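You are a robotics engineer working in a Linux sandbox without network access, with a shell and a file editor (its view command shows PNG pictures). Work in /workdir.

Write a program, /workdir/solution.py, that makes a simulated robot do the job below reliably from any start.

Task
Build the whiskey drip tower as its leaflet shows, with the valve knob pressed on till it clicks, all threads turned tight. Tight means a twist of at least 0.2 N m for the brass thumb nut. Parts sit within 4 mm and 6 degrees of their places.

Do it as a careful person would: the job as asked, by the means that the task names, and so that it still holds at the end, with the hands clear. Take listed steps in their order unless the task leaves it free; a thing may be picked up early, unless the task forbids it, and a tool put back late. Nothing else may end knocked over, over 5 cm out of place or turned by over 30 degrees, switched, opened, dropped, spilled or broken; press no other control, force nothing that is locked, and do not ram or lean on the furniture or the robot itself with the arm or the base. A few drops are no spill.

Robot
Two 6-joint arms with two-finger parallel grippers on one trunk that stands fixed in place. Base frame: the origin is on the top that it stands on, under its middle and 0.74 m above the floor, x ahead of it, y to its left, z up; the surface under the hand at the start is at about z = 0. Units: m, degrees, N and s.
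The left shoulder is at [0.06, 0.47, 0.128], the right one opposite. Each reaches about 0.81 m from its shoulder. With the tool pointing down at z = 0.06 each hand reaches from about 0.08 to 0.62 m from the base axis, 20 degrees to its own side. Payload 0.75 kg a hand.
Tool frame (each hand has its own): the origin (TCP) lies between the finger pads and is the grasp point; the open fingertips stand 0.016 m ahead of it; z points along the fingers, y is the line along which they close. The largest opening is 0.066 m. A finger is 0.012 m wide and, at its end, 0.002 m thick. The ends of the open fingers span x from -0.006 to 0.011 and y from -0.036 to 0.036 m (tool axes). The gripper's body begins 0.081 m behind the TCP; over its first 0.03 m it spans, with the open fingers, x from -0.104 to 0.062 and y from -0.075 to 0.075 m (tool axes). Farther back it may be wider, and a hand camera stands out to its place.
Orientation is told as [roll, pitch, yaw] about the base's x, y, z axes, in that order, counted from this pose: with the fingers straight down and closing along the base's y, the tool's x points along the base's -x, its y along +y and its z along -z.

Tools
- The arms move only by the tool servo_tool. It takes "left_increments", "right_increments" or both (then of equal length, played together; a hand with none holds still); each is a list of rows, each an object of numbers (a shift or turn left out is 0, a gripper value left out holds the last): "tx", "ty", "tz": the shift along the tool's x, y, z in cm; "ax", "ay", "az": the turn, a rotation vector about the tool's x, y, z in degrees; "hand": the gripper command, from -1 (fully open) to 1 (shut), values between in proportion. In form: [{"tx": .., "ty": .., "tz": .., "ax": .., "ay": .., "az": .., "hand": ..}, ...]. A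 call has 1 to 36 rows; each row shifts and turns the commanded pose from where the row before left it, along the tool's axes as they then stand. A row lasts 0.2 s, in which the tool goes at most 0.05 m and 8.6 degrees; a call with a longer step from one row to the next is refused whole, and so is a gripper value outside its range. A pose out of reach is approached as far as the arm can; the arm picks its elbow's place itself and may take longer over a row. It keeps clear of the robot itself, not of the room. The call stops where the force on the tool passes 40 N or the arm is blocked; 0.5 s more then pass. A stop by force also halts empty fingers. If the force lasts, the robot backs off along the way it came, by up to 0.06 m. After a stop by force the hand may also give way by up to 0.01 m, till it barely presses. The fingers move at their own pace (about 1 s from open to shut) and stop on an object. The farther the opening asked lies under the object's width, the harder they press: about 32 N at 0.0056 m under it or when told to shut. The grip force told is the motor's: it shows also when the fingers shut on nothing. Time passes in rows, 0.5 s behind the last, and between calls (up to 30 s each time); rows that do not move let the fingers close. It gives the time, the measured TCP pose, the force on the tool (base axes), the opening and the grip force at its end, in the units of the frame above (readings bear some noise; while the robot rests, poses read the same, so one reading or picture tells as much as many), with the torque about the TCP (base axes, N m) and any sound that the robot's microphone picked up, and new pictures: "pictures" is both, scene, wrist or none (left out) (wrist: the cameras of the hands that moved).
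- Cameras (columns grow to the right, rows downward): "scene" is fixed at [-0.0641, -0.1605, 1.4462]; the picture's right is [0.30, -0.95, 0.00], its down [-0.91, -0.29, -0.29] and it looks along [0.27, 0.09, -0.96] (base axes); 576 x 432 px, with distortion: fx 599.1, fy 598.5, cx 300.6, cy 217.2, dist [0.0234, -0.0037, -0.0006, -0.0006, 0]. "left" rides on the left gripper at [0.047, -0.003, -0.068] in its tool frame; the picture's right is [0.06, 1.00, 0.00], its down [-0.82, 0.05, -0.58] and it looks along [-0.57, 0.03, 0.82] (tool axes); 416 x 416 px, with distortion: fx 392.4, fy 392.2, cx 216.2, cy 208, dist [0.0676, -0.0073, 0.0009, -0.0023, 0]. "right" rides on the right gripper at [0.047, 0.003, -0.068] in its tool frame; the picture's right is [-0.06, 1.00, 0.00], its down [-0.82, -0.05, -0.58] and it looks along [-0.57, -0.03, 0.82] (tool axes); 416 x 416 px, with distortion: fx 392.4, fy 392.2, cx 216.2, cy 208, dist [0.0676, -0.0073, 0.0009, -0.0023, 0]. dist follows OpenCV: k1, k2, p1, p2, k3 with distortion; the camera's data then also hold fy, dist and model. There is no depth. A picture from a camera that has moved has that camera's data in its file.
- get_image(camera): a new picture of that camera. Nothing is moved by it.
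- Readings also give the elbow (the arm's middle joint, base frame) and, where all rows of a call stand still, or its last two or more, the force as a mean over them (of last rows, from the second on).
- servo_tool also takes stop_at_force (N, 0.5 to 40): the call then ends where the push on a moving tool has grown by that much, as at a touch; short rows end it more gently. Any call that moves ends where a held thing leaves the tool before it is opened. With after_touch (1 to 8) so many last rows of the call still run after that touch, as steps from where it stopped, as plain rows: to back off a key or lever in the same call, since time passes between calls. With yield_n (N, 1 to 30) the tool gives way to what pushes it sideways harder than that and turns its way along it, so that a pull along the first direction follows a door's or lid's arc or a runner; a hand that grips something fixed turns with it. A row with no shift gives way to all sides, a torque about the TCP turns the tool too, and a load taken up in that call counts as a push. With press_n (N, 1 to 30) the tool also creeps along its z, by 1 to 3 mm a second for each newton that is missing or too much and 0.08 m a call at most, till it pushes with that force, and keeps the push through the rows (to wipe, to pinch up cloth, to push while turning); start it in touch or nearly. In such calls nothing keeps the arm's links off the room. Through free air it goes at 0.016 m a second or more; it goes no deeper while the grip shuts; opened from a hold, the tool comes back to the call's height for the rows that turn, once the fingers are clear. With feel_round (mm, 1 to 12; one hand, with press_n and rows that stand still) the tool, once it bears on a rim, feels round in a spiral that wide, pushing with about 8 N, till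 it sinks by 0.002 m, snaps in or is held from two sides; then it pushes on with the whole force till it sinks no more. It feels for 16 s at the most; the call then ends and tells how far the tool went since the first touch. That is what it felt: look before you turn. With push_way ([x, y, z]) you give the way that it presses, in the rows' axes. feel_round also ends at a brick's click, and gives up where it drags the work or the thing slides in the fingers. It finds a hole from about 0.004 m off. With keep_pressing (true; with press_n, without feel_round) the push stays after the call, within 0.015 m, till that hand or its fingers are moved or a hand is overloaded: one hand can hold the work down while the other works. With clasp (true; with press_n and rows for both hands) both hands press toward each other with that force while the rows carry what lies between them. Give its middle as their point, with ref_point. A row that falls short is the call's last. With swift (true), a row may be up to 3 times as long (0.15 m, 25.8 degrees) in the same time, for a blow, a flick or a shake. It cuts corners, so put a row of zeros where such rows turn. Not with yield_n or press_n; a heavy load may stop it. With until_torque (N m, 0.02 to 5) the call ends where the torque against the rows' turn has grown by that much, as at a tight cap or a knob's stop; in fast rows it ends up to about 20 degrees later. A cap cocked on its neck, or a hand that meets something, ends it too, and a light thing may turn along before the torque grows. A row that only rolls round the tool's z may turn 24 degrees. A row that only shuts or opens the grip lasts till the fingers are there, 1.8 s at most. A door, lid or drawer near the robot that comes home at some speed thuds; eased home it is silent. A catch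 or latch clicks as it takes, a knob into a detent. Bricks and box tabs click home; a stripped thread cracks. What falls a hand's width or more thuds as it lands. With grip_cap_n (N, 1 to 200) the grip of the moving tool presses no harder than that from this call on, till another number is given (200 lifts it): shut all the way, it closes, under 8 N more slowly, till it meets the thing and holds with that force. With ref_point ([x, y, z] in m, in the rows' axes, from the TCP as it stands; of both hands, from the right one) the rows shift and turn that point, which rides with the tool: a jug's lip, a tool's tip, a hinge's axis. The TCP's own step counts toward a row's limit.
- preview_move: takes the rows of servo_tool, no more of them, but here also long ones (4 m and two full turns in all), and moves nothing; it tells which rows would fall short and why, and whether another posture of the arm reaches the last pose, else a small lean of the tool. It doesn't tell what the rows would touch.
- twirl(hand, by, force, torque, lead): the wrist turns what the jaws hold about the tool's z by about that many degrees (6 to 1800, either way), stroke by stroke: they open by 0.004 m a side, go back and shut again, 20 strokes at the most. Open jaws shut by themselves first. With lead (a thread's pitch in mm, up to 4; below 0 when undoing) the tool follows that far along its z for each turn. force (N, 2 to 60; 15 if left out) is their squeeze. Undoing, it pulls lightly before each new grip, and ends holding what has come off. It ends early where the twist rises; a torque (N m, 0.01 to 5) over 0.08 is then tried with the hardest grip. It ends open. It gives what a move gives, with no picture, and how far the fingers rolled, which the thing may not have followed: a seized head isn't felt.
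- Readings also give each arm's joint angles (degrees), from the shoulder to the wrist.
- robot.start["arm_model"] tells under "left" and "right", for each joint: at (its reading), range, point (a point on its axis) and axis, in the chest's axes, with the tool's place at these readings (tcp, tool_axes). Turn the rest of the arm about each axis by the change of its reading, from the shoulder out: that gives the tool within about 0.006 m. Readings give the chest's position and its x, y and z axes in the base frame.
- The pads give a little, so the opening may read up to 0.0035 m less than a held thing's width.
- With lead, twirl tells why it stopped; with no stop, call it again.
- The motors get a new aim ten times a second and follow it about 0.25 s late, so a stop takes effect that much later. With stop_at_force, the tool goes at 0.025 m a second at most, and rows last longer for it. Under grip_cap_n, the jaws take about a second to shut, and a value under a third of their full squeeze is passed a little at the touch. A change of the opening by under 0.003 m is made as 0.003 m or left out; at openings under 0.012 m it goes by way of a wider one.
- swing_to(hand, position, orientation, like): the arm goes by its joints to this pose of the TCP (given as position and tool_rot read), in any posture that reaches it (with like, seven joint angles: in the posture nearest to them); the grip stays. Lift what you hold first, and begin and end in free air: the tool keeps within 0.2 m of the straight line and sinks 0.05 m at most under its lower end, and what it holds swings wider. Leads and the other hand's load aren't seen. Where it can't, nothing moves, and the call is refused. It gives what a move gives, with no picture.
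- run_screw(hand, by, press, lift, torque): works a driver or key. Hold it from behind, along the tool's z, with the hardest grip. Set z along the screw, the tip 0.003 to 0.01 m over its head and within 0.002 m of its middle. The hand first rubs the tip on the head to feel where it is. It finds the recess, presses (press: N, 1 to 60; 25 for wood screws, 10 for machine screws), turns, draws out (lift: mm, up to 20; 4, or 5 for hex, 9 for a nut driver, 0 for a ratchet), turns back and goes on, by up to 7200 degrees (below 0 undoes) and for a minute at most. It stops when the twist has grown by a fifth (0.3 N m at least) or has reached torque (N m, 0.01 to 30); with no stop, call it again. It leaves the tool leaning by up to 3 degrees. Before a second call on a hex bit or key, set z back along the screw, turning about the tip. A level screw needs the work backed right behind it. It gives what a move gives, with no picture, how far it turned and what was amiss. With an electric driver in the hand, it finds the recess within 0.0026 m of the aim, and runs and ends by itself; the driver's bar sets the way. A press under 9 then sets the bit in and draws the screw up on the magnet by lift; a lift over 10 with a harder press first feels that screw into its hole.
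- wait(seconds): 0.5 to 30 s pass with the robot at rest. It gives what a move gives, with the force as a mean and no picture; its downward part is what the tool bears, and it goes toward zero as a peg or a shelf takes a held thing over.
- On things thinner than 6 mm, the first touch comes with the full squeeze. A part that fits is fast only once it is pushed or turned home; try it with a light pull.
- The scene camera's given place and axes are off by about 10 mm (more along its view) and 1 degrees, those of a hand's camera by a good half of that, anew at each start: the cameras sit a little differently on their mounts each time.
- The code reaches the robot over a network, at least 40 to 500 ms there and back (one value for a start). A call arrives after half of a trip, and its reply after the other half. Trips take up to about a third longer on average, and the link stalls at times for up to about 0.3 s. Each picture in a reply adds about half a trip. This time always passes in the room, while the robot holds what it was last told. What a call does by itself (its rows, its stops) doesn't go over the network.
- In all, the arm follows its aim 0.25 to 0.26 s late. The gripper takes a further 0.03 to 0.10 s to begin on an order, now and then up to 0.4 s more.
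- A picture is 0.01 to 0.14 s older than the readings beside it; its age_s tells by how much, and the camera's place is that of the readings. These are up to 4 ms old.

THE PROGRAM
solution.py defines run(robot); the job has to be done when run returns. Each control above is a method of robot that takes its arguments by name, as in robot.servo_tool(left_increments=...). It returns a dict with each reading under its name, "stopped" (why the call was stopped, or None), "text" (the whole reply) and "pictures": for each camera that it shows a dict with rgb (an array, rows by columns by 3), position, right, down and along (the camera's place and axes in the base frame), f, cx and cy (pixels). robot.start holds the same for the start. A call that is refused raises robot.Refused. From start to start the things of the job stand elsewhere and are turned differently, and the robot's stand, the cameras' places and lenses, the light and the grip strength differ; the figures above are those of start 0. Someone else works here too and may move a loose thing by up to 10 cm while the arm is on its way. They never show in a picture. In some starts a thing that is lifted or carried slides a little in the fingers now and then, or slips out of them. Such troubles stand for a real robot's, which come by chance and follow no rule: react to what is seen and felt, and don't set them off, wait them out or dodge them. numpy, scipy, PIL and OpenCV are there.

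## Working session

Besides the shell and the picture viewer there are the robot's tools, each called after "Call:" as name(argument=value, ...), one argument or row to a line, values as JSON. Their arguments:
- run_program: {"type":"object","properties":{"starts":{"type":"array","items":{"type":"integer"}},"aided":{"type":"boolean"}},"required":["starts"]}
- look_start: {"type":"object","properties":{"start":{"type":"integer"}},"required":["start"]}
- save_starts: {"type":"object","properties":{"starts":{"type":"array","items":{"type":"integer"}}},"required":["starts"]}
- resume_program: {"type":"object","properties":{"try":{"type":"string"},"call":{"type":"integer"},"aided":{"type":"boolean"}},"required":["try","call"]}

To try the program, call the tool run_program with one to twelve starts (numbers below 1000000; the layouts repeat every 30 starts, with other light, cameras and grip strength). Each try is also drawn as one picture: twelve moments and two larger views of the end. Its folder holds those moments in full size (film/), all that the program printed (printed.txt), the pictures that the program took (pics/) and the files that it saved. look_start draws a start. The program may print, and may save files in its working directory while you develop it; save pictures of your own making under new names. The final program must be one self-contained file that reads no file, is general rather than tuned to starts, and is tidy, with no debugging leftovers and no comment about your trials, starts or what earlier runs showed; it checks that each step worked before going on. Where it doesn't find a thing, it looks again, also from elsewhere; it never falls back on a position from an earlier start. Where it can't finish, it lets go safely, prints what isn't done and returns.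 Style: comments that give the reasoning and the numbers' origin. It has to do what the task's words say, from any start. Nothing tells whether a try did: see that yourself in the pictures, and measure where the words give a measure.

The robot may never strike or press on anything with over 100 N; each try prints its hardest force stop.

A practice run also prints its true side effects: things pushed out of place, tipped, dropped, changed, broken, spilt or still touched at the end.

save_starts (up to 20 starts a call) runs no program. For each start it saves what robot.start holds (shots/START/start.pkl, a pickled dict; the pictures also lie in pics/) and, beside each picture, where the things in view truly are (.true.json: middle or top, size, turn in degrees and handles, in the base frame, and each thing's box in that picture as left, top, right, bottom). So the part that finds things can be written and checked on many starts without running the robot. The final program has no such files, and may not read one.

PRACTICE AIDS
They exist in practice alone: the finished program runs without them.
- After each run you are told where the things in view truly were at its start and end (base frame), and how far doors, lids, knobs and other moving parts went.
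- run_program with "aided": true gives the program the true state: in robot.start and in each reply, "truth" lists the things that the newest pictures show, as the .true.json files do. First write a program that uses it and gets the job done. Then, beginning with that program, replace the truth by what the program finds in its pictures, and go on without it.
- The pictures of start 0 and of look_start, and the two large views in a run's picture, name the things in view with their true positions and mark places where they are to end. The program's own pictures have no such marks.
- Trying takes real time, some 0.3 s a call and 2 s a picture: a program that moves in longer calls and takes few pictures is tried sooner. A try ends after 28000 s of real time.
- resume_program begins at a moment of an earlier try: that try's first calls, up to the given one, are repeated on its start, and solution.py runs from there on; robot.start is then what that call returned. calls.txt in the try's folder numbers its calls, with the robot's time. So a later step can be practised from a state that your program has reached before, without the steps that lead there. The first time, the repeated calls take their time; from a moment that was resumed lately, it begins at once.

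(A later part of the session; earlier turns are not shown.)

```bash
cd /workdir; wc -l src/*.py; cat src/a_base.py src/b_arm.py
```

```text
   122 src/a_base.py
   281 src/b_arm.py
   121 src/c_view.py
   100 src/d_cal.py
   230 src/f_room.py
   133 src/g_shape.py
    39 src/h_parts.py
   111 src/i_fit.py
   203 src/j_find.py
   230 src/k_survey.py
   179 src/m_plan.py
   299 src/n_act.py
   113 src/o_turn.py
   165 src/p_job.py
  2326 total
import copy
import functools
import itertools
import math
import re

import cv2
import numpy as np
from scipy import linalg, ndimage, optimize
from scipy.sparse import csgraph
from scipy.spatial.transform import Rotation

MM = 0.001
DEG = math.pi / 180
UP = np.array([0.0, 0.0, 1.0])


class Trouble(Exception):
    """A step went wrong; the caller may look again and have another go."""


class NoWay(Trouble):
    """No free way or grasp was found."""


class Stopped(Trouble):
    """The robot ended a move early: by force, by torque, or because the load left the hand."""


# ---------------------------------------------------------------- geometry

def turn(axis, angle):
    """Rotation matrices about coordinate axis 0, 1 or 2, for one angle or an array of them."""
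    angle = np.asarray(angle, float)
    i, j = (axis + 1) % 3, (axis + 2) % 3
    matrix = np.zeros(angle.shape + (3, 3))
    matrix[..., axis, axis] = 1
    matrix[..., i, i] = matrix[..., j, j] = np.cos(angle)
    matrix[..., j, i] = np.sin(angle)
    matrix[..., i, j] = -np.sin(angle)
    return matrix


def frame(position=(0, 0, 0), rotation=np.eye(3)):
    """4 x 4 poses from positions and rotation matrices (both may be stacks)."""
    position, rotation = np.asarray(position, float), np.asarray(rotation, float)
    pose = np.zeros(np.broadcast_shapes(position.shape[:-1], rotation.shape[:-2]) + (4, 4))
    pose[..., :3, :3] = rotation
    pose[..., :3, 3] = position
    pose[..., 3, 3] = 1
    return pose


def turn_pose(yaw):
    return frame(rotation=turn(2, yaw))


def inverse(pose):
    rotation = np.swapaxes(pose[..., :3, :3], -1, -2)
    return frame(-(rotation @ pose[..., :3, 3:])[..., 0], rotation)


def nudge(six):
    """The pose made of a shift (first three numbers) and a rotation vector."""
    return frame(six[:3], cv2.Rodrigues(np.array(six[3:6], float))[0])


def rotation_vector(rotation):
    return Rotation.from_matrix(rotation).as_rotvec()


def carry(pose, points):
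    """Points given in a pose's own axes, in the axes that the pose is given in."""
    return np.asarray(points, float) @ np.swapaxes(pose[..., :3, :3], -1, -2) + (
        pose[..., None, :3, 3] if pose.ndim > 2 else pose[:3, 3])


def raised(pose, height):
    return frame((0, 0, height)) @ pose


def length(vectors):
    return np.linalg.norm(vectors, axis=-1)


def unit(vectors):
    return vectors / np.maximum(length(vectors), 1e-12)[..., None]


def wrap(angle):
    return (angle + math.pi) % (2 * math.pi) - math.pi


def tilt_of(pose):
    return math.acos(np.clip(pose[2, 2], -1, 1))


def yaw_of(pose):
    return math.atan2(pose[1, 0], pose[0, 0])


def leaning(heading, lean):
    """Tool axes with the fingers closing level and leaning from straight down toward `heading`.

    A positive lean has the hand's camera on top, a negative one has it underneath.
    """
    return turn(2, heading) @ turn(1, math.pi - np.asarray(lean)) @ turn(2, math.pi)


def upright_to(axis):
    """The rotation that tips z onto `axis` by the shortest way."""
    axis = unit(np.asarray(axis, float))
    hinge = np.array([-axis[1], axis[0], 0.0])
    hinge = unit(hinge) if length(hinge) > 1e-9 else np.array([1.0, 0.0, 0.0])
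    return cv2.Rodrigues(hinge * math.acos(np.clip(axis[2], -1, 1)))[0]


def between(start, end, step, swing):
    """Poses on the straight way from `start` to `end` (both included), at most `step` and `swing` apart."""
    shift, spin = end[:3, 3] - start[:3, 3], rotation_vector(start[:3, :3].T @ end[:3, :3])
    share = np.linspace(0, 1, 2 + int(max(length(shift) / step, length(spin) / swing)))[:, None]
    return frame(start[:3, 3] + share * shift, start[:3, :3] @ Rotation.from_rotvec(share * spin).as_matrix())


# ---------------------------------------------------------------- the arms

# Link lengths and joint ranges are those of robot.start["arm_model"], unwound to all joints at zero.
UPPER_ARM = np.array([0.05955, 0.0, 0.3])
FOREARM, HAND = 0.3, 0.1997
FULL_REACH = 0.601      # from shoulder to wrist, with the elbow at the end of the range below
# The ranges keep some degrees off the stops, off the stretched elbow (11 degrees) and off the
# straight wrist, where the robot's own solver could jump to another posture.
JOINT_LOW = np.array([-170, -95, 26, -165, 14, -171]) * DEG
JOINT_HIGH = np.array([170, 66, 172, 165, 122, 171]) * DEG
RUN_UP = np.array([0.6, 1.6, 1.4, 0.9, 1.0, 0.8]) * DEG     # enough to take each joint out of its sticking
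STIFFNESS = np.array([290, 290, 310, 90, 115, 25])  # N m per radian: torque read over how far a joint trails
OPEN = 0.066


def deadband(joints):
    """How far each joint's command has to lead before friction lets it follow.

    Measured by coming to the same posture from both sides. The shoulder's grows with the arm's weight on it.
    """
    elbow_reach = (turn(1, joints[1]) @ UPPER_ARM)[0]
    return np.array([0.14, np.clip(0.52 + 1.75 * elbow_reach, 0.25, 0.92), 0.36, 0.15, 0.2, 0.13]) * DEG


class Arm:
    """One arm: its true kinematics (found by calibration) and its moves in joint space."""

    def __init__(self, link, name):
        self.link, self.name = link, name
        self.side = 1.0 if name == "right" else -1.0
        self.shoulder = np.array([0.06, -0.47 * self.side, 0.128])
        self.offset = np.zeros(6)       # true joint angles less the read ones
        self.base = np.eye(4)           # small error in the place of the whole arm
        self.told_mount = inverse(self.read_pose()) @ told_camera(link.reading["pictures"][name])
        self.mount = self.told_mount    # the camera's true place in the tool's axes
        self.aim = self.joints          # the joints' command, leaving aside what holds up the arm's weight
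        # The last pose arrived at, the way each joint came to it, and the trim of the aim that it took.
        self.goal, self.sense, self.trim = self.tool, np.zeros(6), np.zeros(6)
        self.opening = OPEN             # the room that the fingers take up
        self.load = None                # the part in the hand
        self.hold = np.eye(4)           # its pose in the tool's axes
        self.grasp = None               # and how it was taken

    def chain(self, joints):
        """Elbow, wrist and tool pose of the ideal arm."""
        q = np.moveaxis(np.asarray(joints, float), -1, 0)
        axes = turn(2, self.side * q[0]) @ turn(1, q[1])
        elbow = self.shoulder + axes @ UPPER_ARM
        axes = axes @ turn(1, q[2])
        wrist = elbow + FOREARM * axes[..., 2]
        axes = axes @ turn(2, self.side * q[3]) @ turn(1, q[4]) @ turn(2, self.side * q[5])
        return elbow, wrist, frame(wrist + HAND * axes[..., 2], axes)

    def unchain(self, pose):
        """Joints of the ideal arm for a tool pose, elbow up; NaN where it is out of reach."""
        reach = pose[..., :3, 3] - HAND * pose[..., :3, 2] - self.shoulder
        upper, crook = length(UPPER_ARM), math.atan2(UPPER_ARM[0], UPPER_ARM[2])
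        cosine = ((reach ** 2).sum(-1) - upper ** 2 - FOREARM ** 2) / (2 * upper * FOREARM)
        bend = np.arccos(np.where(abs(cosine) <= 1, cosine, np.nan))
        waist = np.arctan2(reach[..., 1], reach[..., 0])
        lift = (np.arctan2(length(reach[..., :2]), reach[..., 2]) - crook
                - np.arctan2(FOREARM * np.sin(bend), upper + FOREARM * np.cos(bend)))
        rest = np.swapaxes(turn(2, waist) @ turn(1, lift + bend + crook), -1, -2) @ pose[..., :3, :3]
        return np.stack([self.side * waist, lift, bend + crook,
                         self.side * np.arctan2(rest[..., 1, 2], rest[..., 0, 2]),
                         np.arccos(np.clip(rest[..., 2, 2], -1, 1)),
                         self.side * np.arctan2(rest[..., 2, 1], -rest[..., 2, 0])], -1)

    def tool_at(self, joints):
        return self.base @ self.chain(joints + self.offset)[2]

    def joints_for(self, pose):
        return self.unchain(inverse(self.base) @ pose) - self.offset

    @staticmethod
    def in_range(joints, slack=0.0):
        """Whether postures keep to the ranges, with the block on the gripper off the forearm and the wrist off
        the waist's axis, where the waist's angle would be left to chance."""
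        _, lift, elbow, _, bend, roll = np.moveaxis(joints, -1, 0)
        outward = turn(1, lift)[..., 0, :] @ UPPER_ARM + FOREARM * np.sin(lift + elbow)
        return (((joints > JOINT_LOW - slack) & (joints < JOINT_HIGH + slack)).all(-1) & (outward > 0.08 - 0.3 * slack)
                & (bend < 102 * DEG + np.maximum(abs(roll) - 35 * DEG, 0) / 2 + slack))

    def read_pose(self):
        reading = self.link.reading
        angles = Rotation.from_euler("xyz", reading[self.name + "_tool_rot"], degrees=True)
        return frame(reading[self.name + "_position"], angles.as_matrix() @ np.diag([-1.0, 1.0, -1.0]))

    def finer_joints(self, pose):
        """The pose is told more finely than the joint angles, so take them from it where that agrees."""
        told = np.delete(self.link.reading[self.name + "_joint angles"], 2) * DEG
        joints = self.unchain(pose)
        return joints if (abs(joints - told) < 0.5 * DEG).all() else told

    @property
    def joints(self):
        return self.finer_joints(self.read_pose())

    @property
    def tool(self):
        return self.tool_at(self.joints)

    @property
    def width(self):
        return self.link.reading[self.name + "_grip_width"]

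    @property
    def holding(self):
        """Whether the fingers stand as they should on the load; the pads give by up to 3.5 mm."""
        return self.load is not None and -4.5 * MM < self.width - self.grasp.width < 2 * MM

    @property
    def force(self):
        return np.array(self.link.reading[self.name + "_wrist_force"])

    def twist_about(self, point):
        """The torque on the tool about the upright line through a point, friction included."""
        moment = self.link.reading[self.name + "_moment"]
        return (moment + np.cross(self.tool[:3, 3] - point, self.force))[2]

    def play(self, aims, **options):
        """Commands joint aims, one a row, counted on from the last aim."""
        poses, rows = self.chain(np.vstack([self.aim, aims]))[2], []
        for start, end in zip(poses, poses[1:]):
            # A row may go 0.05 m and turn 8.6 degrees.
            pieces = between(start, end, 0.048, 8.4 * DEG)
            for step in inverse(pieces[:-1]) @ pieces[1:]:
                values = np.r_[step[:3, 3] * 100, rotation_vector(step[:3, :3]) / DEG]
                rows.append(dict(zip(("tx", "ty", "tz", "ax", "ay", "az"), map(float, values))))
        for first in range(0, len(rows), 36):
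            reading = self.link.call("servo_tool", **{self.name + "_increments": rows[first:first + 36]}, **options)
            if reading["stopped"]:
                self.stay()
                raise Stopped("the %s arm was stopped: %s" % (self.name, reading["stopped"]))
        self.aim = np.array(aims[-1])
        track(self) #D

    @staticmethod
    def led(path, here, sense):
        """Aims for waypoints, with each joint led by its deadband in the sense (-1 to 1) that it last moved in."""
        aims = []
        for joints in path:
            moving = abs(joints - here) > 0.03 * DEG
            sense = np.where(moving, np.sign(joints - here), sense)
            here = np.where(moving, joints, here)
            aims.append(joints + sense * deadband(joints))
        return np.array(aims)

    def follow(self, path, **options):
        """Goes through joint waypoints. Any lag beyond the deadband is put down to sag and made up for."""
        here = self.joints
        sense = np.clip((self.aim - here) / deadband(here), -1, 1)
        self.aim = here + sense * deadband(here)
        self.play(self.led(path, here, sense), **options)

    def paced(self, corners, step=0.03, swing=6 * DEG):
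        """Waypoints along a polyline in joint space, eased in and out so that the arm does not overshoot."""
        corners = np.vstack([self.joints, corners])
        fine = np.vstack([np.linspace(a, b, 2 + int(abs(b - a).max() / DEG))[1:]
                          for a, b in zip(corners, corners[1:])])
        fine = np.vstack([corners[0], fine])
        poses = self.chain(fine)[2]
        steps = inverse(poses[:-1]) @ poses[1:]
        effort = np.maximum(length(steps[:, :3, 3]) / step, length(rotation_vector(steps[:, :3, :3])) / swing)
        effort = np.r_[0, np.cumsum(np.maximum(effort, abs(np.diff(fine, axis=0)).max(1) / (12 * DEG)) + 1e-9)]
        speeds = np.ones(math.ceil(effort[-1] + 0.9) + (effort[-1] > 1))
        speeds[0] = 0.6
        speeds[-1] = 0.3
        if len(speeds) > 2:
            speeds[-2] = 0.7
        marks = np.cumsum(speeds) / speeds.sum() * effort[-1]
        return np.stack([np.interp(marks, effort, column) for column in fine.T], -1)

    def straight(self, goal):
        """Joint waypoints that keep the tool on the straight way to a pose."""
        return self.joints_for(between(self.tool, goal, 0.01, 3 * DEG)[1:])

    def glide(self, goal, step=0.02, **options):
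        """Moves the tool straight to a pose."""
        path = self.straight(goal)
        if not self.in_range(path, 3.5 * DEG).all() or abs(np.diff(np.vstack([self.joints, path]), axis=0)).max() > 1:
            raise NoWay("the %s arm cannot follow a straight way" % self.name)
        self.follow(self.paced(path, step), **options)

    def arrive(self, goal, way, tolerance=0.7 * MM):
        """Brings the tool to rest at a pose, ready to go on along `way`.

        Friction stops a joint short by an amount that is hard to foresee but, to half a millimetre, the same
        after the same run-up. So the run-up is repeated, with the aim trimmed by the mean of what was missed.
        """
        end, start = self.joints_for(np.array([goal, frame(-0.014 * way) @ goal]))
        if not self.in_range(np.array([start, end]), 3 * DEG).all():
            raise NoWay("the %s arm cannot get there" % self.name)
        sense = np.where(end > start, 1, -1)
        first = start - sense * np.maximum(RUN_UP - abs(end - start), 0)
        trim = lead = sense * deadband(end)
        ramp = np.vstack([first - 2 * lead, np.linspace(first, end, 7)])
        self.follow(self.paced([first], 0.02))
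        for gain in (0.8, 0.55, 0.4, 0.3):
            self.play(ramp + trim)
            miss = goal[:3, 3] - self.tool[:3, 3]
            say('      arrive', miss / MM) #D
            trim = trim + (0.9 if length(miss) > 2.5 * MM else gain) * (end - self.joints)
            if length(miss - way * (miss @ way)) < tolerance and abs(miss @ way) < 3 * tolerance:
                break
        # After a run-up each joint trails its command by just the deadband, which ties the aim to the joints again.
        self.trim = (end + trim - self.aim) / 2 + self.joints - end
        self.aim, self.goal, self.sense = self.joints + lead, goal, sense

    def go_through(self, poses, trim, **options):
        """Goes on from the last arrival, which is about the first of the poses, while the trim changes to `trim`."""
        path = self.joints_for(poses)
        if not self.in_range(path, 4 * DEG).all():
            raise NoWay("the %s arm cannot go on" % self.name)
        aims = self.led(path[1:], path[0], self.sense)
        self.play(aims + np.linspace(self.trim, trim, len(aims)), **options)
        self.goal, self.sense, self.trim = poses[-1], np.sign(aims[-1] - path[-1]), trim

    def go_on(self, goal, step=0.008, mending=False, **options):
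        """Goes straight on from the last arrival with the same trim, or with a better one."""
        self.go_through(between(self.goal, goal, step, 5 * DEG), self.better_trim() if mending else self.trim, **options)
        say('      go_on', (goal[:3, 3] - self.tool[:3, 3]) / MM, 'F', self.force) #D

    def better_trim(self):
        """The trim that would make up for about half of what the last move has missed its goal by."""
        return self.trim + 0.6 * (self.joints_for(self.goal) - self.joints)

    def stay(self):
        """Takes the tool's present pose as the last arrival, after the robot has moved it by its own feeling."""
        self.aim, self.goal = self.joints, self.tool
        self.trim = -self.sense * deadband(self.aim)

    def press(self, way, force, rows=4, **options):
        """Lets the robot creep along `way` until it pushes with a force."""
        before = self.tool #D
        reading = self.link.call("servo_tool", **{self.name + "_increments": [{"tz": 0.0}] * rows}, press_n=force,
                                 push_way=[float(part) for part in way @ self.tool[:3, :3]], **options)
        say('      press', (self.tool[:3, 3] - before[:3, 3]) / MM, 'F', self.force) #D
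        self.stay()
        return reading

    def bear_down(self, force, point):
        """Pushes straight down at a point that rides with the tool.

        The arm is far stiffer along the hand than across it, so aiming lower would push sideways as much as down.
        Instead each joint is wound up like a spring, by the torque that the force asks of it.
        """
        here = self.joints
        moved = carry(self.tool_at(here + 1e-4 * np.eye(6)) @ inverse(self.tool), [point])[:, 0]
        wind = -force * (moved[:, 2] - point[2]) / 1e-4 / STIFFNESS
        self.play(np.linspace(self.aim, here + wind + np.clip(3 * wind, -deadband(here), deadband(here)), 6)[1:])

    def grip(self, opening, **options):
        """Sets the fingers to an opening; 0 shuts them on whatever lies between."""
        hand = float(np.clip(1 - 2 * opening / OPEN, -1, 1))
        self.link.call("servo_tool", **{self.name + "_increments": [{"hand": hand}]}, **options)
        self.opening = self.width

    def look(self):
        picture = self.link.robot.get_image(camera=self.name)["pictures"][self.name]
        joints = self.finer_joints(told_camera(picture) @ inverse(self.told_mount))
        return View(picture, self, joints)


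class Link:
    """The robot and its latest readings."""

    def __init__(self, robot):
        self.robot, self.reading = robot, robot.start
        self.clicked = False    # whether a click has been heard since this was last cleared

    def call(self, control, **arguments):
        try:
            self.reading = getattr(self.robot, control)(**arguments)
        except self.robot.Refused as refusal:
            raise Trouble("%s was refused: %s" % (control, refusal))
        note(self.reading) #D
        self.clicked |= bool(re.search("heard.*(snap|click)", self.reading["text"]))
        return self.reading
```

```bash
cd /workdir; cat src/f_room.py src/h_parts.py
```

```text
# ---------------------------------------------------------------- keeping clear

def drum(pose, radius, bottom, top):
    """An obstacle: a cylinder along the z of `pose`."""
    return pose @ frame((0, 0, (bottom + top) / 2)), (radius, 0.0, (top - bottom) / 2)


def block(pose, low, high):
    """An obstacle: a box between two corners given in the axes of `pose`."""
    low, high = np.array(low, float), np.array(high, float)
    return pose @ frame((low + high) / 2), tuple((high - low) / 2)


def distances(points, solids):
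    """How far each point is outside the nearest of the solids."""
    points = points.astype(np.float32)
    nearest = np.full(points.shape[:-1], 1.0, np.float32)
    flat = points.reshape(-1, 3)
    low, high = flat.min(0) - 0.08, flat.max(0) + 0.08
    for pose, half in solids:
        extent = abs(pose[:3, :3]) @ (half[0], half[1] or half[0], half[2])
        if (pose[:3, 3] + extent < low).any() or (pose[:3, 3] - extent > high).any():
            continue
        x, y, z = abs(pose[:3, :3].T.astype(np.float32) @ (flat - pose[:3, 3].astype(np.float32)).T)
        over = [x - half[0], y - half[1]] if half[1] else [np.sqrt(x * x + y * y) - half[0]]
        over.append(z - half[2])
        outside = np.sqrt(sum(np.maximum(side, 0) ** 2 for side in over))
        np.minimum(nearest, (outside + np.minimum(np.maximum.reduce(over), 0)).reshape(nearest.shape), out=nearest)
    return nearest


# Balls (x, y, z, radius in mm, tool axes) that cover the gripper, as measured in pictures of it.
# A finger's y counts from its pad.
FINGER_BALLS = np.array([(side * x, y, z, radius) for side in (-1, 1) for x, y, z, radius in (
    (3.5, 1.5, 15, 2), (5, 3, 9, 3), (7.5, 4.5, 1, 4.5), (8.5, 7, -9, 7), (9, 11, -21, 9),
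    (12, 15, -35, 12), (13, 16, -49, 12), (7, 15, -64, 12))]) * MM
BODY_BALLS = np.array(
    [(x, y, -84, 13) for x in (-7, 7) for y in (-64, -46, -28, -10, 10, 28, 46, 64)]        # the rail
    + [(-27, 0, -90, 18), (25, 0, -86, 15), (50, 0, -76, 12), (50, 0, -88, 13)]             # plate, camera
    + [(x, y, z, 17) for x in (-101, -78) for y in (-11, 11) for z in (-106, -124)]         # the block opposite
    + [(-52, 0, -112, 20), (-15, 0, -115, 31), (0, 0, -150, 36), (0, 0, -195, 42)]) * MM    # motor and wrist
ARM_RADIUS = 0.04


def hand_balls(opening):
    one = FINGER_BALLS + (0, opening / 2, 0, 0)
    return np.vstack([one, one * (1, -1, 1, 1), BODY_BALLS])


def arm_balls(arm, joints, opening, load_balls=None):
    """Centres (poses x balls x 3) and radii of the balls that cover an arm and what it holds."""
    elbow, wrist, _ = arm.chain(joints + arm.offset)
    balls = hand_balls(opening) if load_balls is None else np.vstack([hand_balls(opening), load_balls])
    links = [elbow + share * (wrist - elbow) for share in np.linspace(0, 0.85, 6)]
    # The upper arm runs straight out and only then bends toward the elbow.
    upper = (turn(2, arm.side * joints[:, 0]) @ turn(1, joints[:, 1]))[..., 2]
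    links += [arm.shoulder + reach * upper for reach in (0.16, 0.23, 0.3)]
    centres = np.concatenate([carry(arm.tool_at(joints), balls[:, :3]), np.stack(links, 1)], 1)
    return centres, np.r_[balls[:, 3], [ARM_RADIUS] * 5, 0.035, 0.045, 0.05, 0.055]


def arm_solids(arm, joints):
    """An arm as an obstacle to the other one, and to its sight."""
    elbow, wrist, _ = arm.chain(joints + arm.offset)
    tool, pad = arm.tool_at(joints), arm.opening / 2
    fingers = [block(tool @ turn_pose(side), (-x, pad + inner, back), (x, pad + outer, front))
               for side in (0, math.pi) for x, inner, outer, back, front in
               np.array([(9, 0, 6, 4, 17), (14, 0, 14, -18, 4), (24, 3, 27, -72, -18)]) * MM]
    return fingers + [block(tool, (-0.03, -0.077, -0.097), (0.03, 0.077, -0.07)),
                      block(tool, (0, -0.012, -0.1), (0.064, 0.012, -0.066)),
                      block(tool, (-0.118, -0.028, -0.14), (0, 0.028, -0.09)), drum(tool, 0.045, -0.24, -0.09),
                      drum(frame(elbow, upright_to(wrist - elbow)), ARM_RADIUS, -0.04, FOREARM)]


class Room:
    """All that an arm must not touch, and ways around it."""

    def __init__(self, arms):
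        self.arms = arms
        self.parts = []
        here = np.eye(4)
        # The table, the walls that close in on it, the camera mast and the arms' own bases.
        self.fixed = [block(here, (-1, -1, -1), (2, 1, 0)), block(here, (0.69, -1, -1), (2, 1, 2)),
                      block(here, (-1, 0.62, -1), (2, 2, 2)), block(here, (-1, -2, -1), (2, -0.58, 2)),
                      drum(here, 0.055, 0, 0.03), drum(here, 0.035, 0, 2)]
        self.fixed += [drum(frame(arm.shoulder * (1, 1, 0)), radius, 0, top)
                       for arm in arms for radius, top in ((0.108, 0.02), (0.075, 0.16))]
        self.pegs = []      # what the decks lay on
        self.unseen = []    # stand-ins for things that have not been looked at yet
        self.bumps = []     # (arm, posture) where something unknown was met

    def known(self):
        """The parts, but for the trays, that stand where they are thought to."""
        return [part for part in self.parts
                if not part.astray and part.shape is not TRAY and all(part is not arm.load for arm in self.arms)]

    def solids(self, arm, without=()):
        solids = self.fixed + self.pegs
        for part in self.parts:
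            if part not in without and all(part is not each.load for each in self.arms):
                solids = solids + part.shape.solids(part.pose)
        for other in self.arms:
            if other is not arm:
                solids = solids + arm_solids(other, other.joints)
                if other.load and other.load not in without:
                    solids = solids + other.load.shape.solids(other.tool @ other.hold)
        return solids

    def ball_gaps(self, arm, joints, opening=None, load_balls=None, without=()):
        """How far each ball of an arm is from anything, for a stack of postures; -1 where a joint is out of range."""
        joints = np.asarray(joints, float)
        flat = joints.reshape(-1, 6)
        opening = arm.opening if opening is None else opening
        gaps = np.full((len(flat), len(arm_balls(arm, np.zeros((1, 6)), opening, load_balls)[1])), -1.0)
        usable = np.flatnonzero(arm.in_range(flat, 4 * DEG))
        solids = self.solids(arm, without) + self.unseen
        for first in range(0, len(usable), 400):
            some = usable[first:first + 400]
            centres, radii = arm_balls(arm, flat[some], opening, load_balls)
            gaps[some] = distances(centres, solids) - radii
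        return gaps.reshape(joints.shape[:-1] + gaps.shape[-1:])

    def gaps(self, arm, joints, **options):
        return self.ball_gaps(arm, joints, **options).min(-1)

    def crowding(self, arm, joints, opening, without=()):
        """A cost for working in each of a stack of postures: near 0 in the open, infinite where it cannot be done."""
        gaps = self.ball_gaps(arm, joints, opening, without=without)
        # The fingertips are placed to a millimetre or so; the rest of the hand and the arm are known less well.
        needed = np.full(gaps.shape[-1], 12 * MM)
        balls = hand_balls(opening)
        needed[:len(balls)] = 1 * MM + 0.025 * length(balls[:, ::2][:, :2] - (0, 0.016))
        ease = np.maximum(gaps / needed, 0)
        spare = np.minimum(joints - JOINT_LOW, JOINT_HIGH - joints)
        cost = np.exp(0.7 * (1 - ease)).max(-1) + 0.1 * np.exp(0.7 * (1 - ease)).sum(-1)
        cost = cost + np.exp(-np.maximum(spare, 0) / (7 * DEG)).sum(-1) + 12 * np.maximum(1 - ease.min(-1), 0)
        # A load that sits 2 degrees askew in the hand moves the wrist by about 8 mm, so that much reach is kept in hand.
        cost = cost + 2.5 * np.exp((length(arm.chain(joints)[1] - arm.shoulder) - FULL_REACH) / (8 * MM))
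        return np.where((ease.min(-1) >= 0.5) & arm.in_range(joints), cost, np.inf)

    def route(self, arm, start, goal, margin):
        """Corners of a free way in joint space: the shortest through a handful of lifted postures."""
        load_balls = arm.load.shape.balls(arm.hold) if arm.load else None
        ends = arm.tool_at(np.array([start, goal]))
        end_gaps = np.maximum(self.gaps(arm, [start, goal], load_balls=load_balls), -0.012)

        def free(joints):
            # Next to its ends a way may pass as near to things as the ends themselves do.
            away = length(arm.tool_at(joints)[:, None, :3, 3] - ends[:, :3, 3])
            needed = np.minimum(margin, (end_gaps - 1 * MM + 0.15 * away).min(1))
            for bumped, posture in self.bumps:
                needed[(bumped is arm) & (abs(joints - posture)[:, :5].max(1) < 4 * DEG)] = np.inf
            return self.gaps(arm, joints, load_balls=load_balls) >= needed

        lifted = [raised(end @ frame((0, 0, -back)), up) for end in ends
                  for back in (0, 0.05, 0.11) for up in (0, 0.03, 0.06, 0.11, 0.18, 0.26) if back or up]
        lifted += [frame(up * UP - back * unit(end[:3, 2] * (1, 1, 0))) @ end for end in ends
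                   for back in (0.05, 0.11) for up in (0.01, 0.03, 0.06, 0.11)]
        nodes = arm.joints_for(np.array(lifted))
        chance = np.random.default_rng(0)
        blocked, passed = set(), set()
        nodes = np.vstack([start, goal, nodes[arm.in_range(nodes) & free(np.nan_to_num(nodes))]])
        for _ in range(4):
            tips = arm.tool_at(nodes)[:, :3, 3]
            # Going along low down counts for more, since things there may have been moved unseen.
            low = np.clip(1.2 - np.minimum(tips[:, None, 2], tips[:, 2]) / 0.15, 0, 1)
            cost = (length(tips[:, None] - tips) + 3 * low * length(tips[:, None, :2] - tips[:, :2])
                    + 0.15 * abs(nodes[:, None] - nodes).max(-1) + 0.03)
            for _ in range(120):
                for i, j in blocked:
                    cost[i, j] = cost[j, i] = 0
                _, before = csgraph.dijkstra(cost, indices=0, return_predecessors=True)
                if before[1] < 0:
                    break
                way = [1]
                while way[0]:
                    way.insert(0, before[way[0]])
                for i, j in zip(way, way[1:]):
                    if (i, j) not in passed:
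                        count = 3 + int(max(length(tips[i] - tips[j]) / max(0.7 * margin, 0.006),
                                            abs(nodes[i] - nodes[j]).max() / (2.5 * DEG)))
                        if not free(np.linspace(nodes[i], nodes[j], count)[1:-1]).all():
                            blocked.add((i, j))
                            break
                        passed.add((i, j))
                else:
                    return nodes[way[1:]]
            extra = start + chance.random((60, 1)) * (goal - start) + chance.normal(size=(60, 6)) * 0.45
            extra = extra[arm.in_range(extra)]
            nodes = np.vstack([nodes, extra[free(extra)][:14]])
        return None

    def travel(self, arm, goal, margins=(0.022, 0.011, 0.005)):
        """Takes an arm through free air to a posture; a narrow way is taken slowly, with a stop at each corner."""
        for margin in margins:
            corners = self.route(arm, arm.joints, goal, margin)
            if corners is not None:
                break
        else:
            raise NoWay("no free way for the %s arm" % arm.name)
        say('      travel', arm.name, len(corners), margin) if margin < 0.02 else 0 #D
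        for leg in corners[:, None] if arm.load or margin < 0.02 else [corners]:
            path = np.vstack([arm.joints, arm.paced(leg, min(1.4 * margin + 0.005, 0.03))])
            try:
                arm.follow(path[1:])
            except Stopped as stop:
                if arm.load:
                    raise
                reached = length(path - arm.joints).argmin()
                self.bumps.append((arm, path[min(reached + 1, len(path) - 1)]))
                arm.follow(arm.paced(path[reached::-1][:4], 0.015))
                raise NoWay(str(stop))

    def viewpoints(self, arm, target, ranges, elevations, margin=0.018, without=(), width=0.015):
        """Free postures whose camera has `target` in its middle and in plain sight; and their ways of looking."""
        heading, elevation, roll, distance = (grid.ravel() for grid in np.meshgrid(
            np.arange(0, 360, 20) * DEG, np.array(elevations) * DEG, np.arange(0, 360, 45) * DEG, ranges))
        axes = turn(2, heading) @ turn(1, math.pi / 2 + elevation) @ turn(2, roll)
        eyes = target - axes[..., 2] * distance[:, None]
        joints = arm.joints_for(frame(eyes, axes) @ inverse(arm.mount))
        good = np.flatnonzero(arm.in_range(joints) & (abs(joints[:, 3]) < 100 * DEG))
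        if len(good):
            share = np.linspace(0.1, 0.85, 14)[:, None, None]
            sight = distances(eyes[good] + share * (target - eyes[good]), self.solids(arm, without))
            good = good[(sight > width * share[..., 0]).all(0)]
        if len(good):
            good = good[self.gaps(arm, joints[good]) > margin]
        return joints[good], axes[good, :, 2]


def tube(bore, outer, height, bevel):
    return [(bore + bevel, 0), (outer, 0), (outer, height), (bore + bevel, height), (bore, height - bevel), (bore, bevel)]


# Forms and shades are as measured in close pictures of the parts.
PALE, RED, BLACK = ((-0.5, -2), (2, -0.08)), ((-1.2, 0.22), (0.1, 2)), ((-3, -1), (-0.3, 0.15))
WOODEN, WALNUT = ((-0.55, -0.2), (0.35, 0.25)), ((-0.8, -0.35), (-0.12, 0.08))
BRASS, STEEL = ((-0.8, -0.2), (1, 2)), ((-0.5, -0.6), (0.4, 0.05))
ROD_PLACES = [(0, 55), (-55, -40), (55, -40)]
FOOT = Shape("tower foot", PALE, plate=((-90, -75, 0), (90, 85, 18)),
             turned=[(0, 0, [(29.5, 18), (33, 18), (33, 24), (29.5, 24)])]
             + [(x, y, [(0, 18), (4, 18), (4, 247), (2.8, 250), (0, 250)]) for x, y in ROD_PLACES])
DECK = Shape("walnut tower deck", WALNUT, plate=((-68, -54, 0), (68, 69, 8)),
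             bores=[(0, 0, 24.6)] + [(x, y, 5) for x, y in ROD_PLACES])
FLASK = Shape("catch flask", PALE, [(0, 0), (28, 0), (28, 34), (14.8, 54), (14.8, 68), (12.2, 68), (12.2, 53.5),
                                    (25.4, 33.5), (25.4, 3), (0, 3)], glassy=True)
JAR = Shape("clear spice jar", PALE, [(2, 0), (5, 0), (23.7, 13), (23.7, 22), (29, 22), (29, 70), (26, 70), (26, 26),
                                      (2.8, 26)], glassy=True)
TANK = Shape("amber whiskey tank", RED, [(2, 0), (5, 0), (23.7, 13), (23.7, 22), (29, 22), (29, 82), (26.3, 82),
                                         (26, 26), (4, 26)], glassy=True)
FILTER = Shape("stem filter", PALE, [(0, 0), (24.7, 0), (24.7, 4), (6, 4), (6, 76.5), (4.6, 78), (0, 78)])
BASKET = Shape("spice basket", RED, [(7, 0), (24.7, 0), (24.7, 56), (21.4, 56), (21.4, 4), (7, 4)])
SPREADER = Shape("drip spreader", PALE, [(6.5, 0), (27, 0), (27, 4), (12, 4), (12, 16), (6.5, 16)])
VALVE = Shape("valve rod", STEEL, [(0, 0), (3, 0), (3, 9), (6, 9), (6, 80), (5, 81), (3.5, 81), (3.5, 90), (2.7, 91),
                                   (0, 91)])
LID = Shape("tank lid", WOODEN, [(6.6, 0), (25.3, 0), (25.3, 7), (29, 7), (29, 19), (6.6, 19)])
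SHORT = Shape("short copper spacer", RED, tube(4.5, 8, 88, 0.8))
LONG = Shape("long black spacer", BLACK, tube(4.5, 8, 108, 0.8))
NUT = Shape("brass thumb nut", BRASS, [(4.6, 0), (7.5, 0), (7.5, 5.2), (12.8, 5.2), (12.8, 15), (4.6, 15)])
KNOB = Shape("black valve knob", BLACK, [(4, 0), (11, 0), (11, 14), (9, 17), (0, 17), (0, 10), (4, 10)])
STAND = Shape("ring stand", WOODEN, [(24.5, 0), (29.5, 0), (29.5, 23), (24.5, 23)])
HELD_VALVE = Shape("valve rod in its holder", STEEL, [(0, 0), (9, 0), (9, 13), (6, 13), (6, 83), (5, 84), (3.5, 84),
                                                      (3.5, 93), (2.7, 94), (0, 94)])
HOLDER = Shape("valve rod's holder", WOODEN, [(3.5, 0), (9, 0), (9, 13), (3.5, 13)])
TRAY = Shape("tray", WOODEN, plate=((-150, -150, 0), (150, 150, 8)))
KIT = [STAND] * 2 + [DECK] * 2 + [SHORT, LONG, NUT] * 3 + [
    FLASK, JAR, FILTER, BASKET, SPREADER, TANK, HELD_VALVE, LID, KNOB]
```

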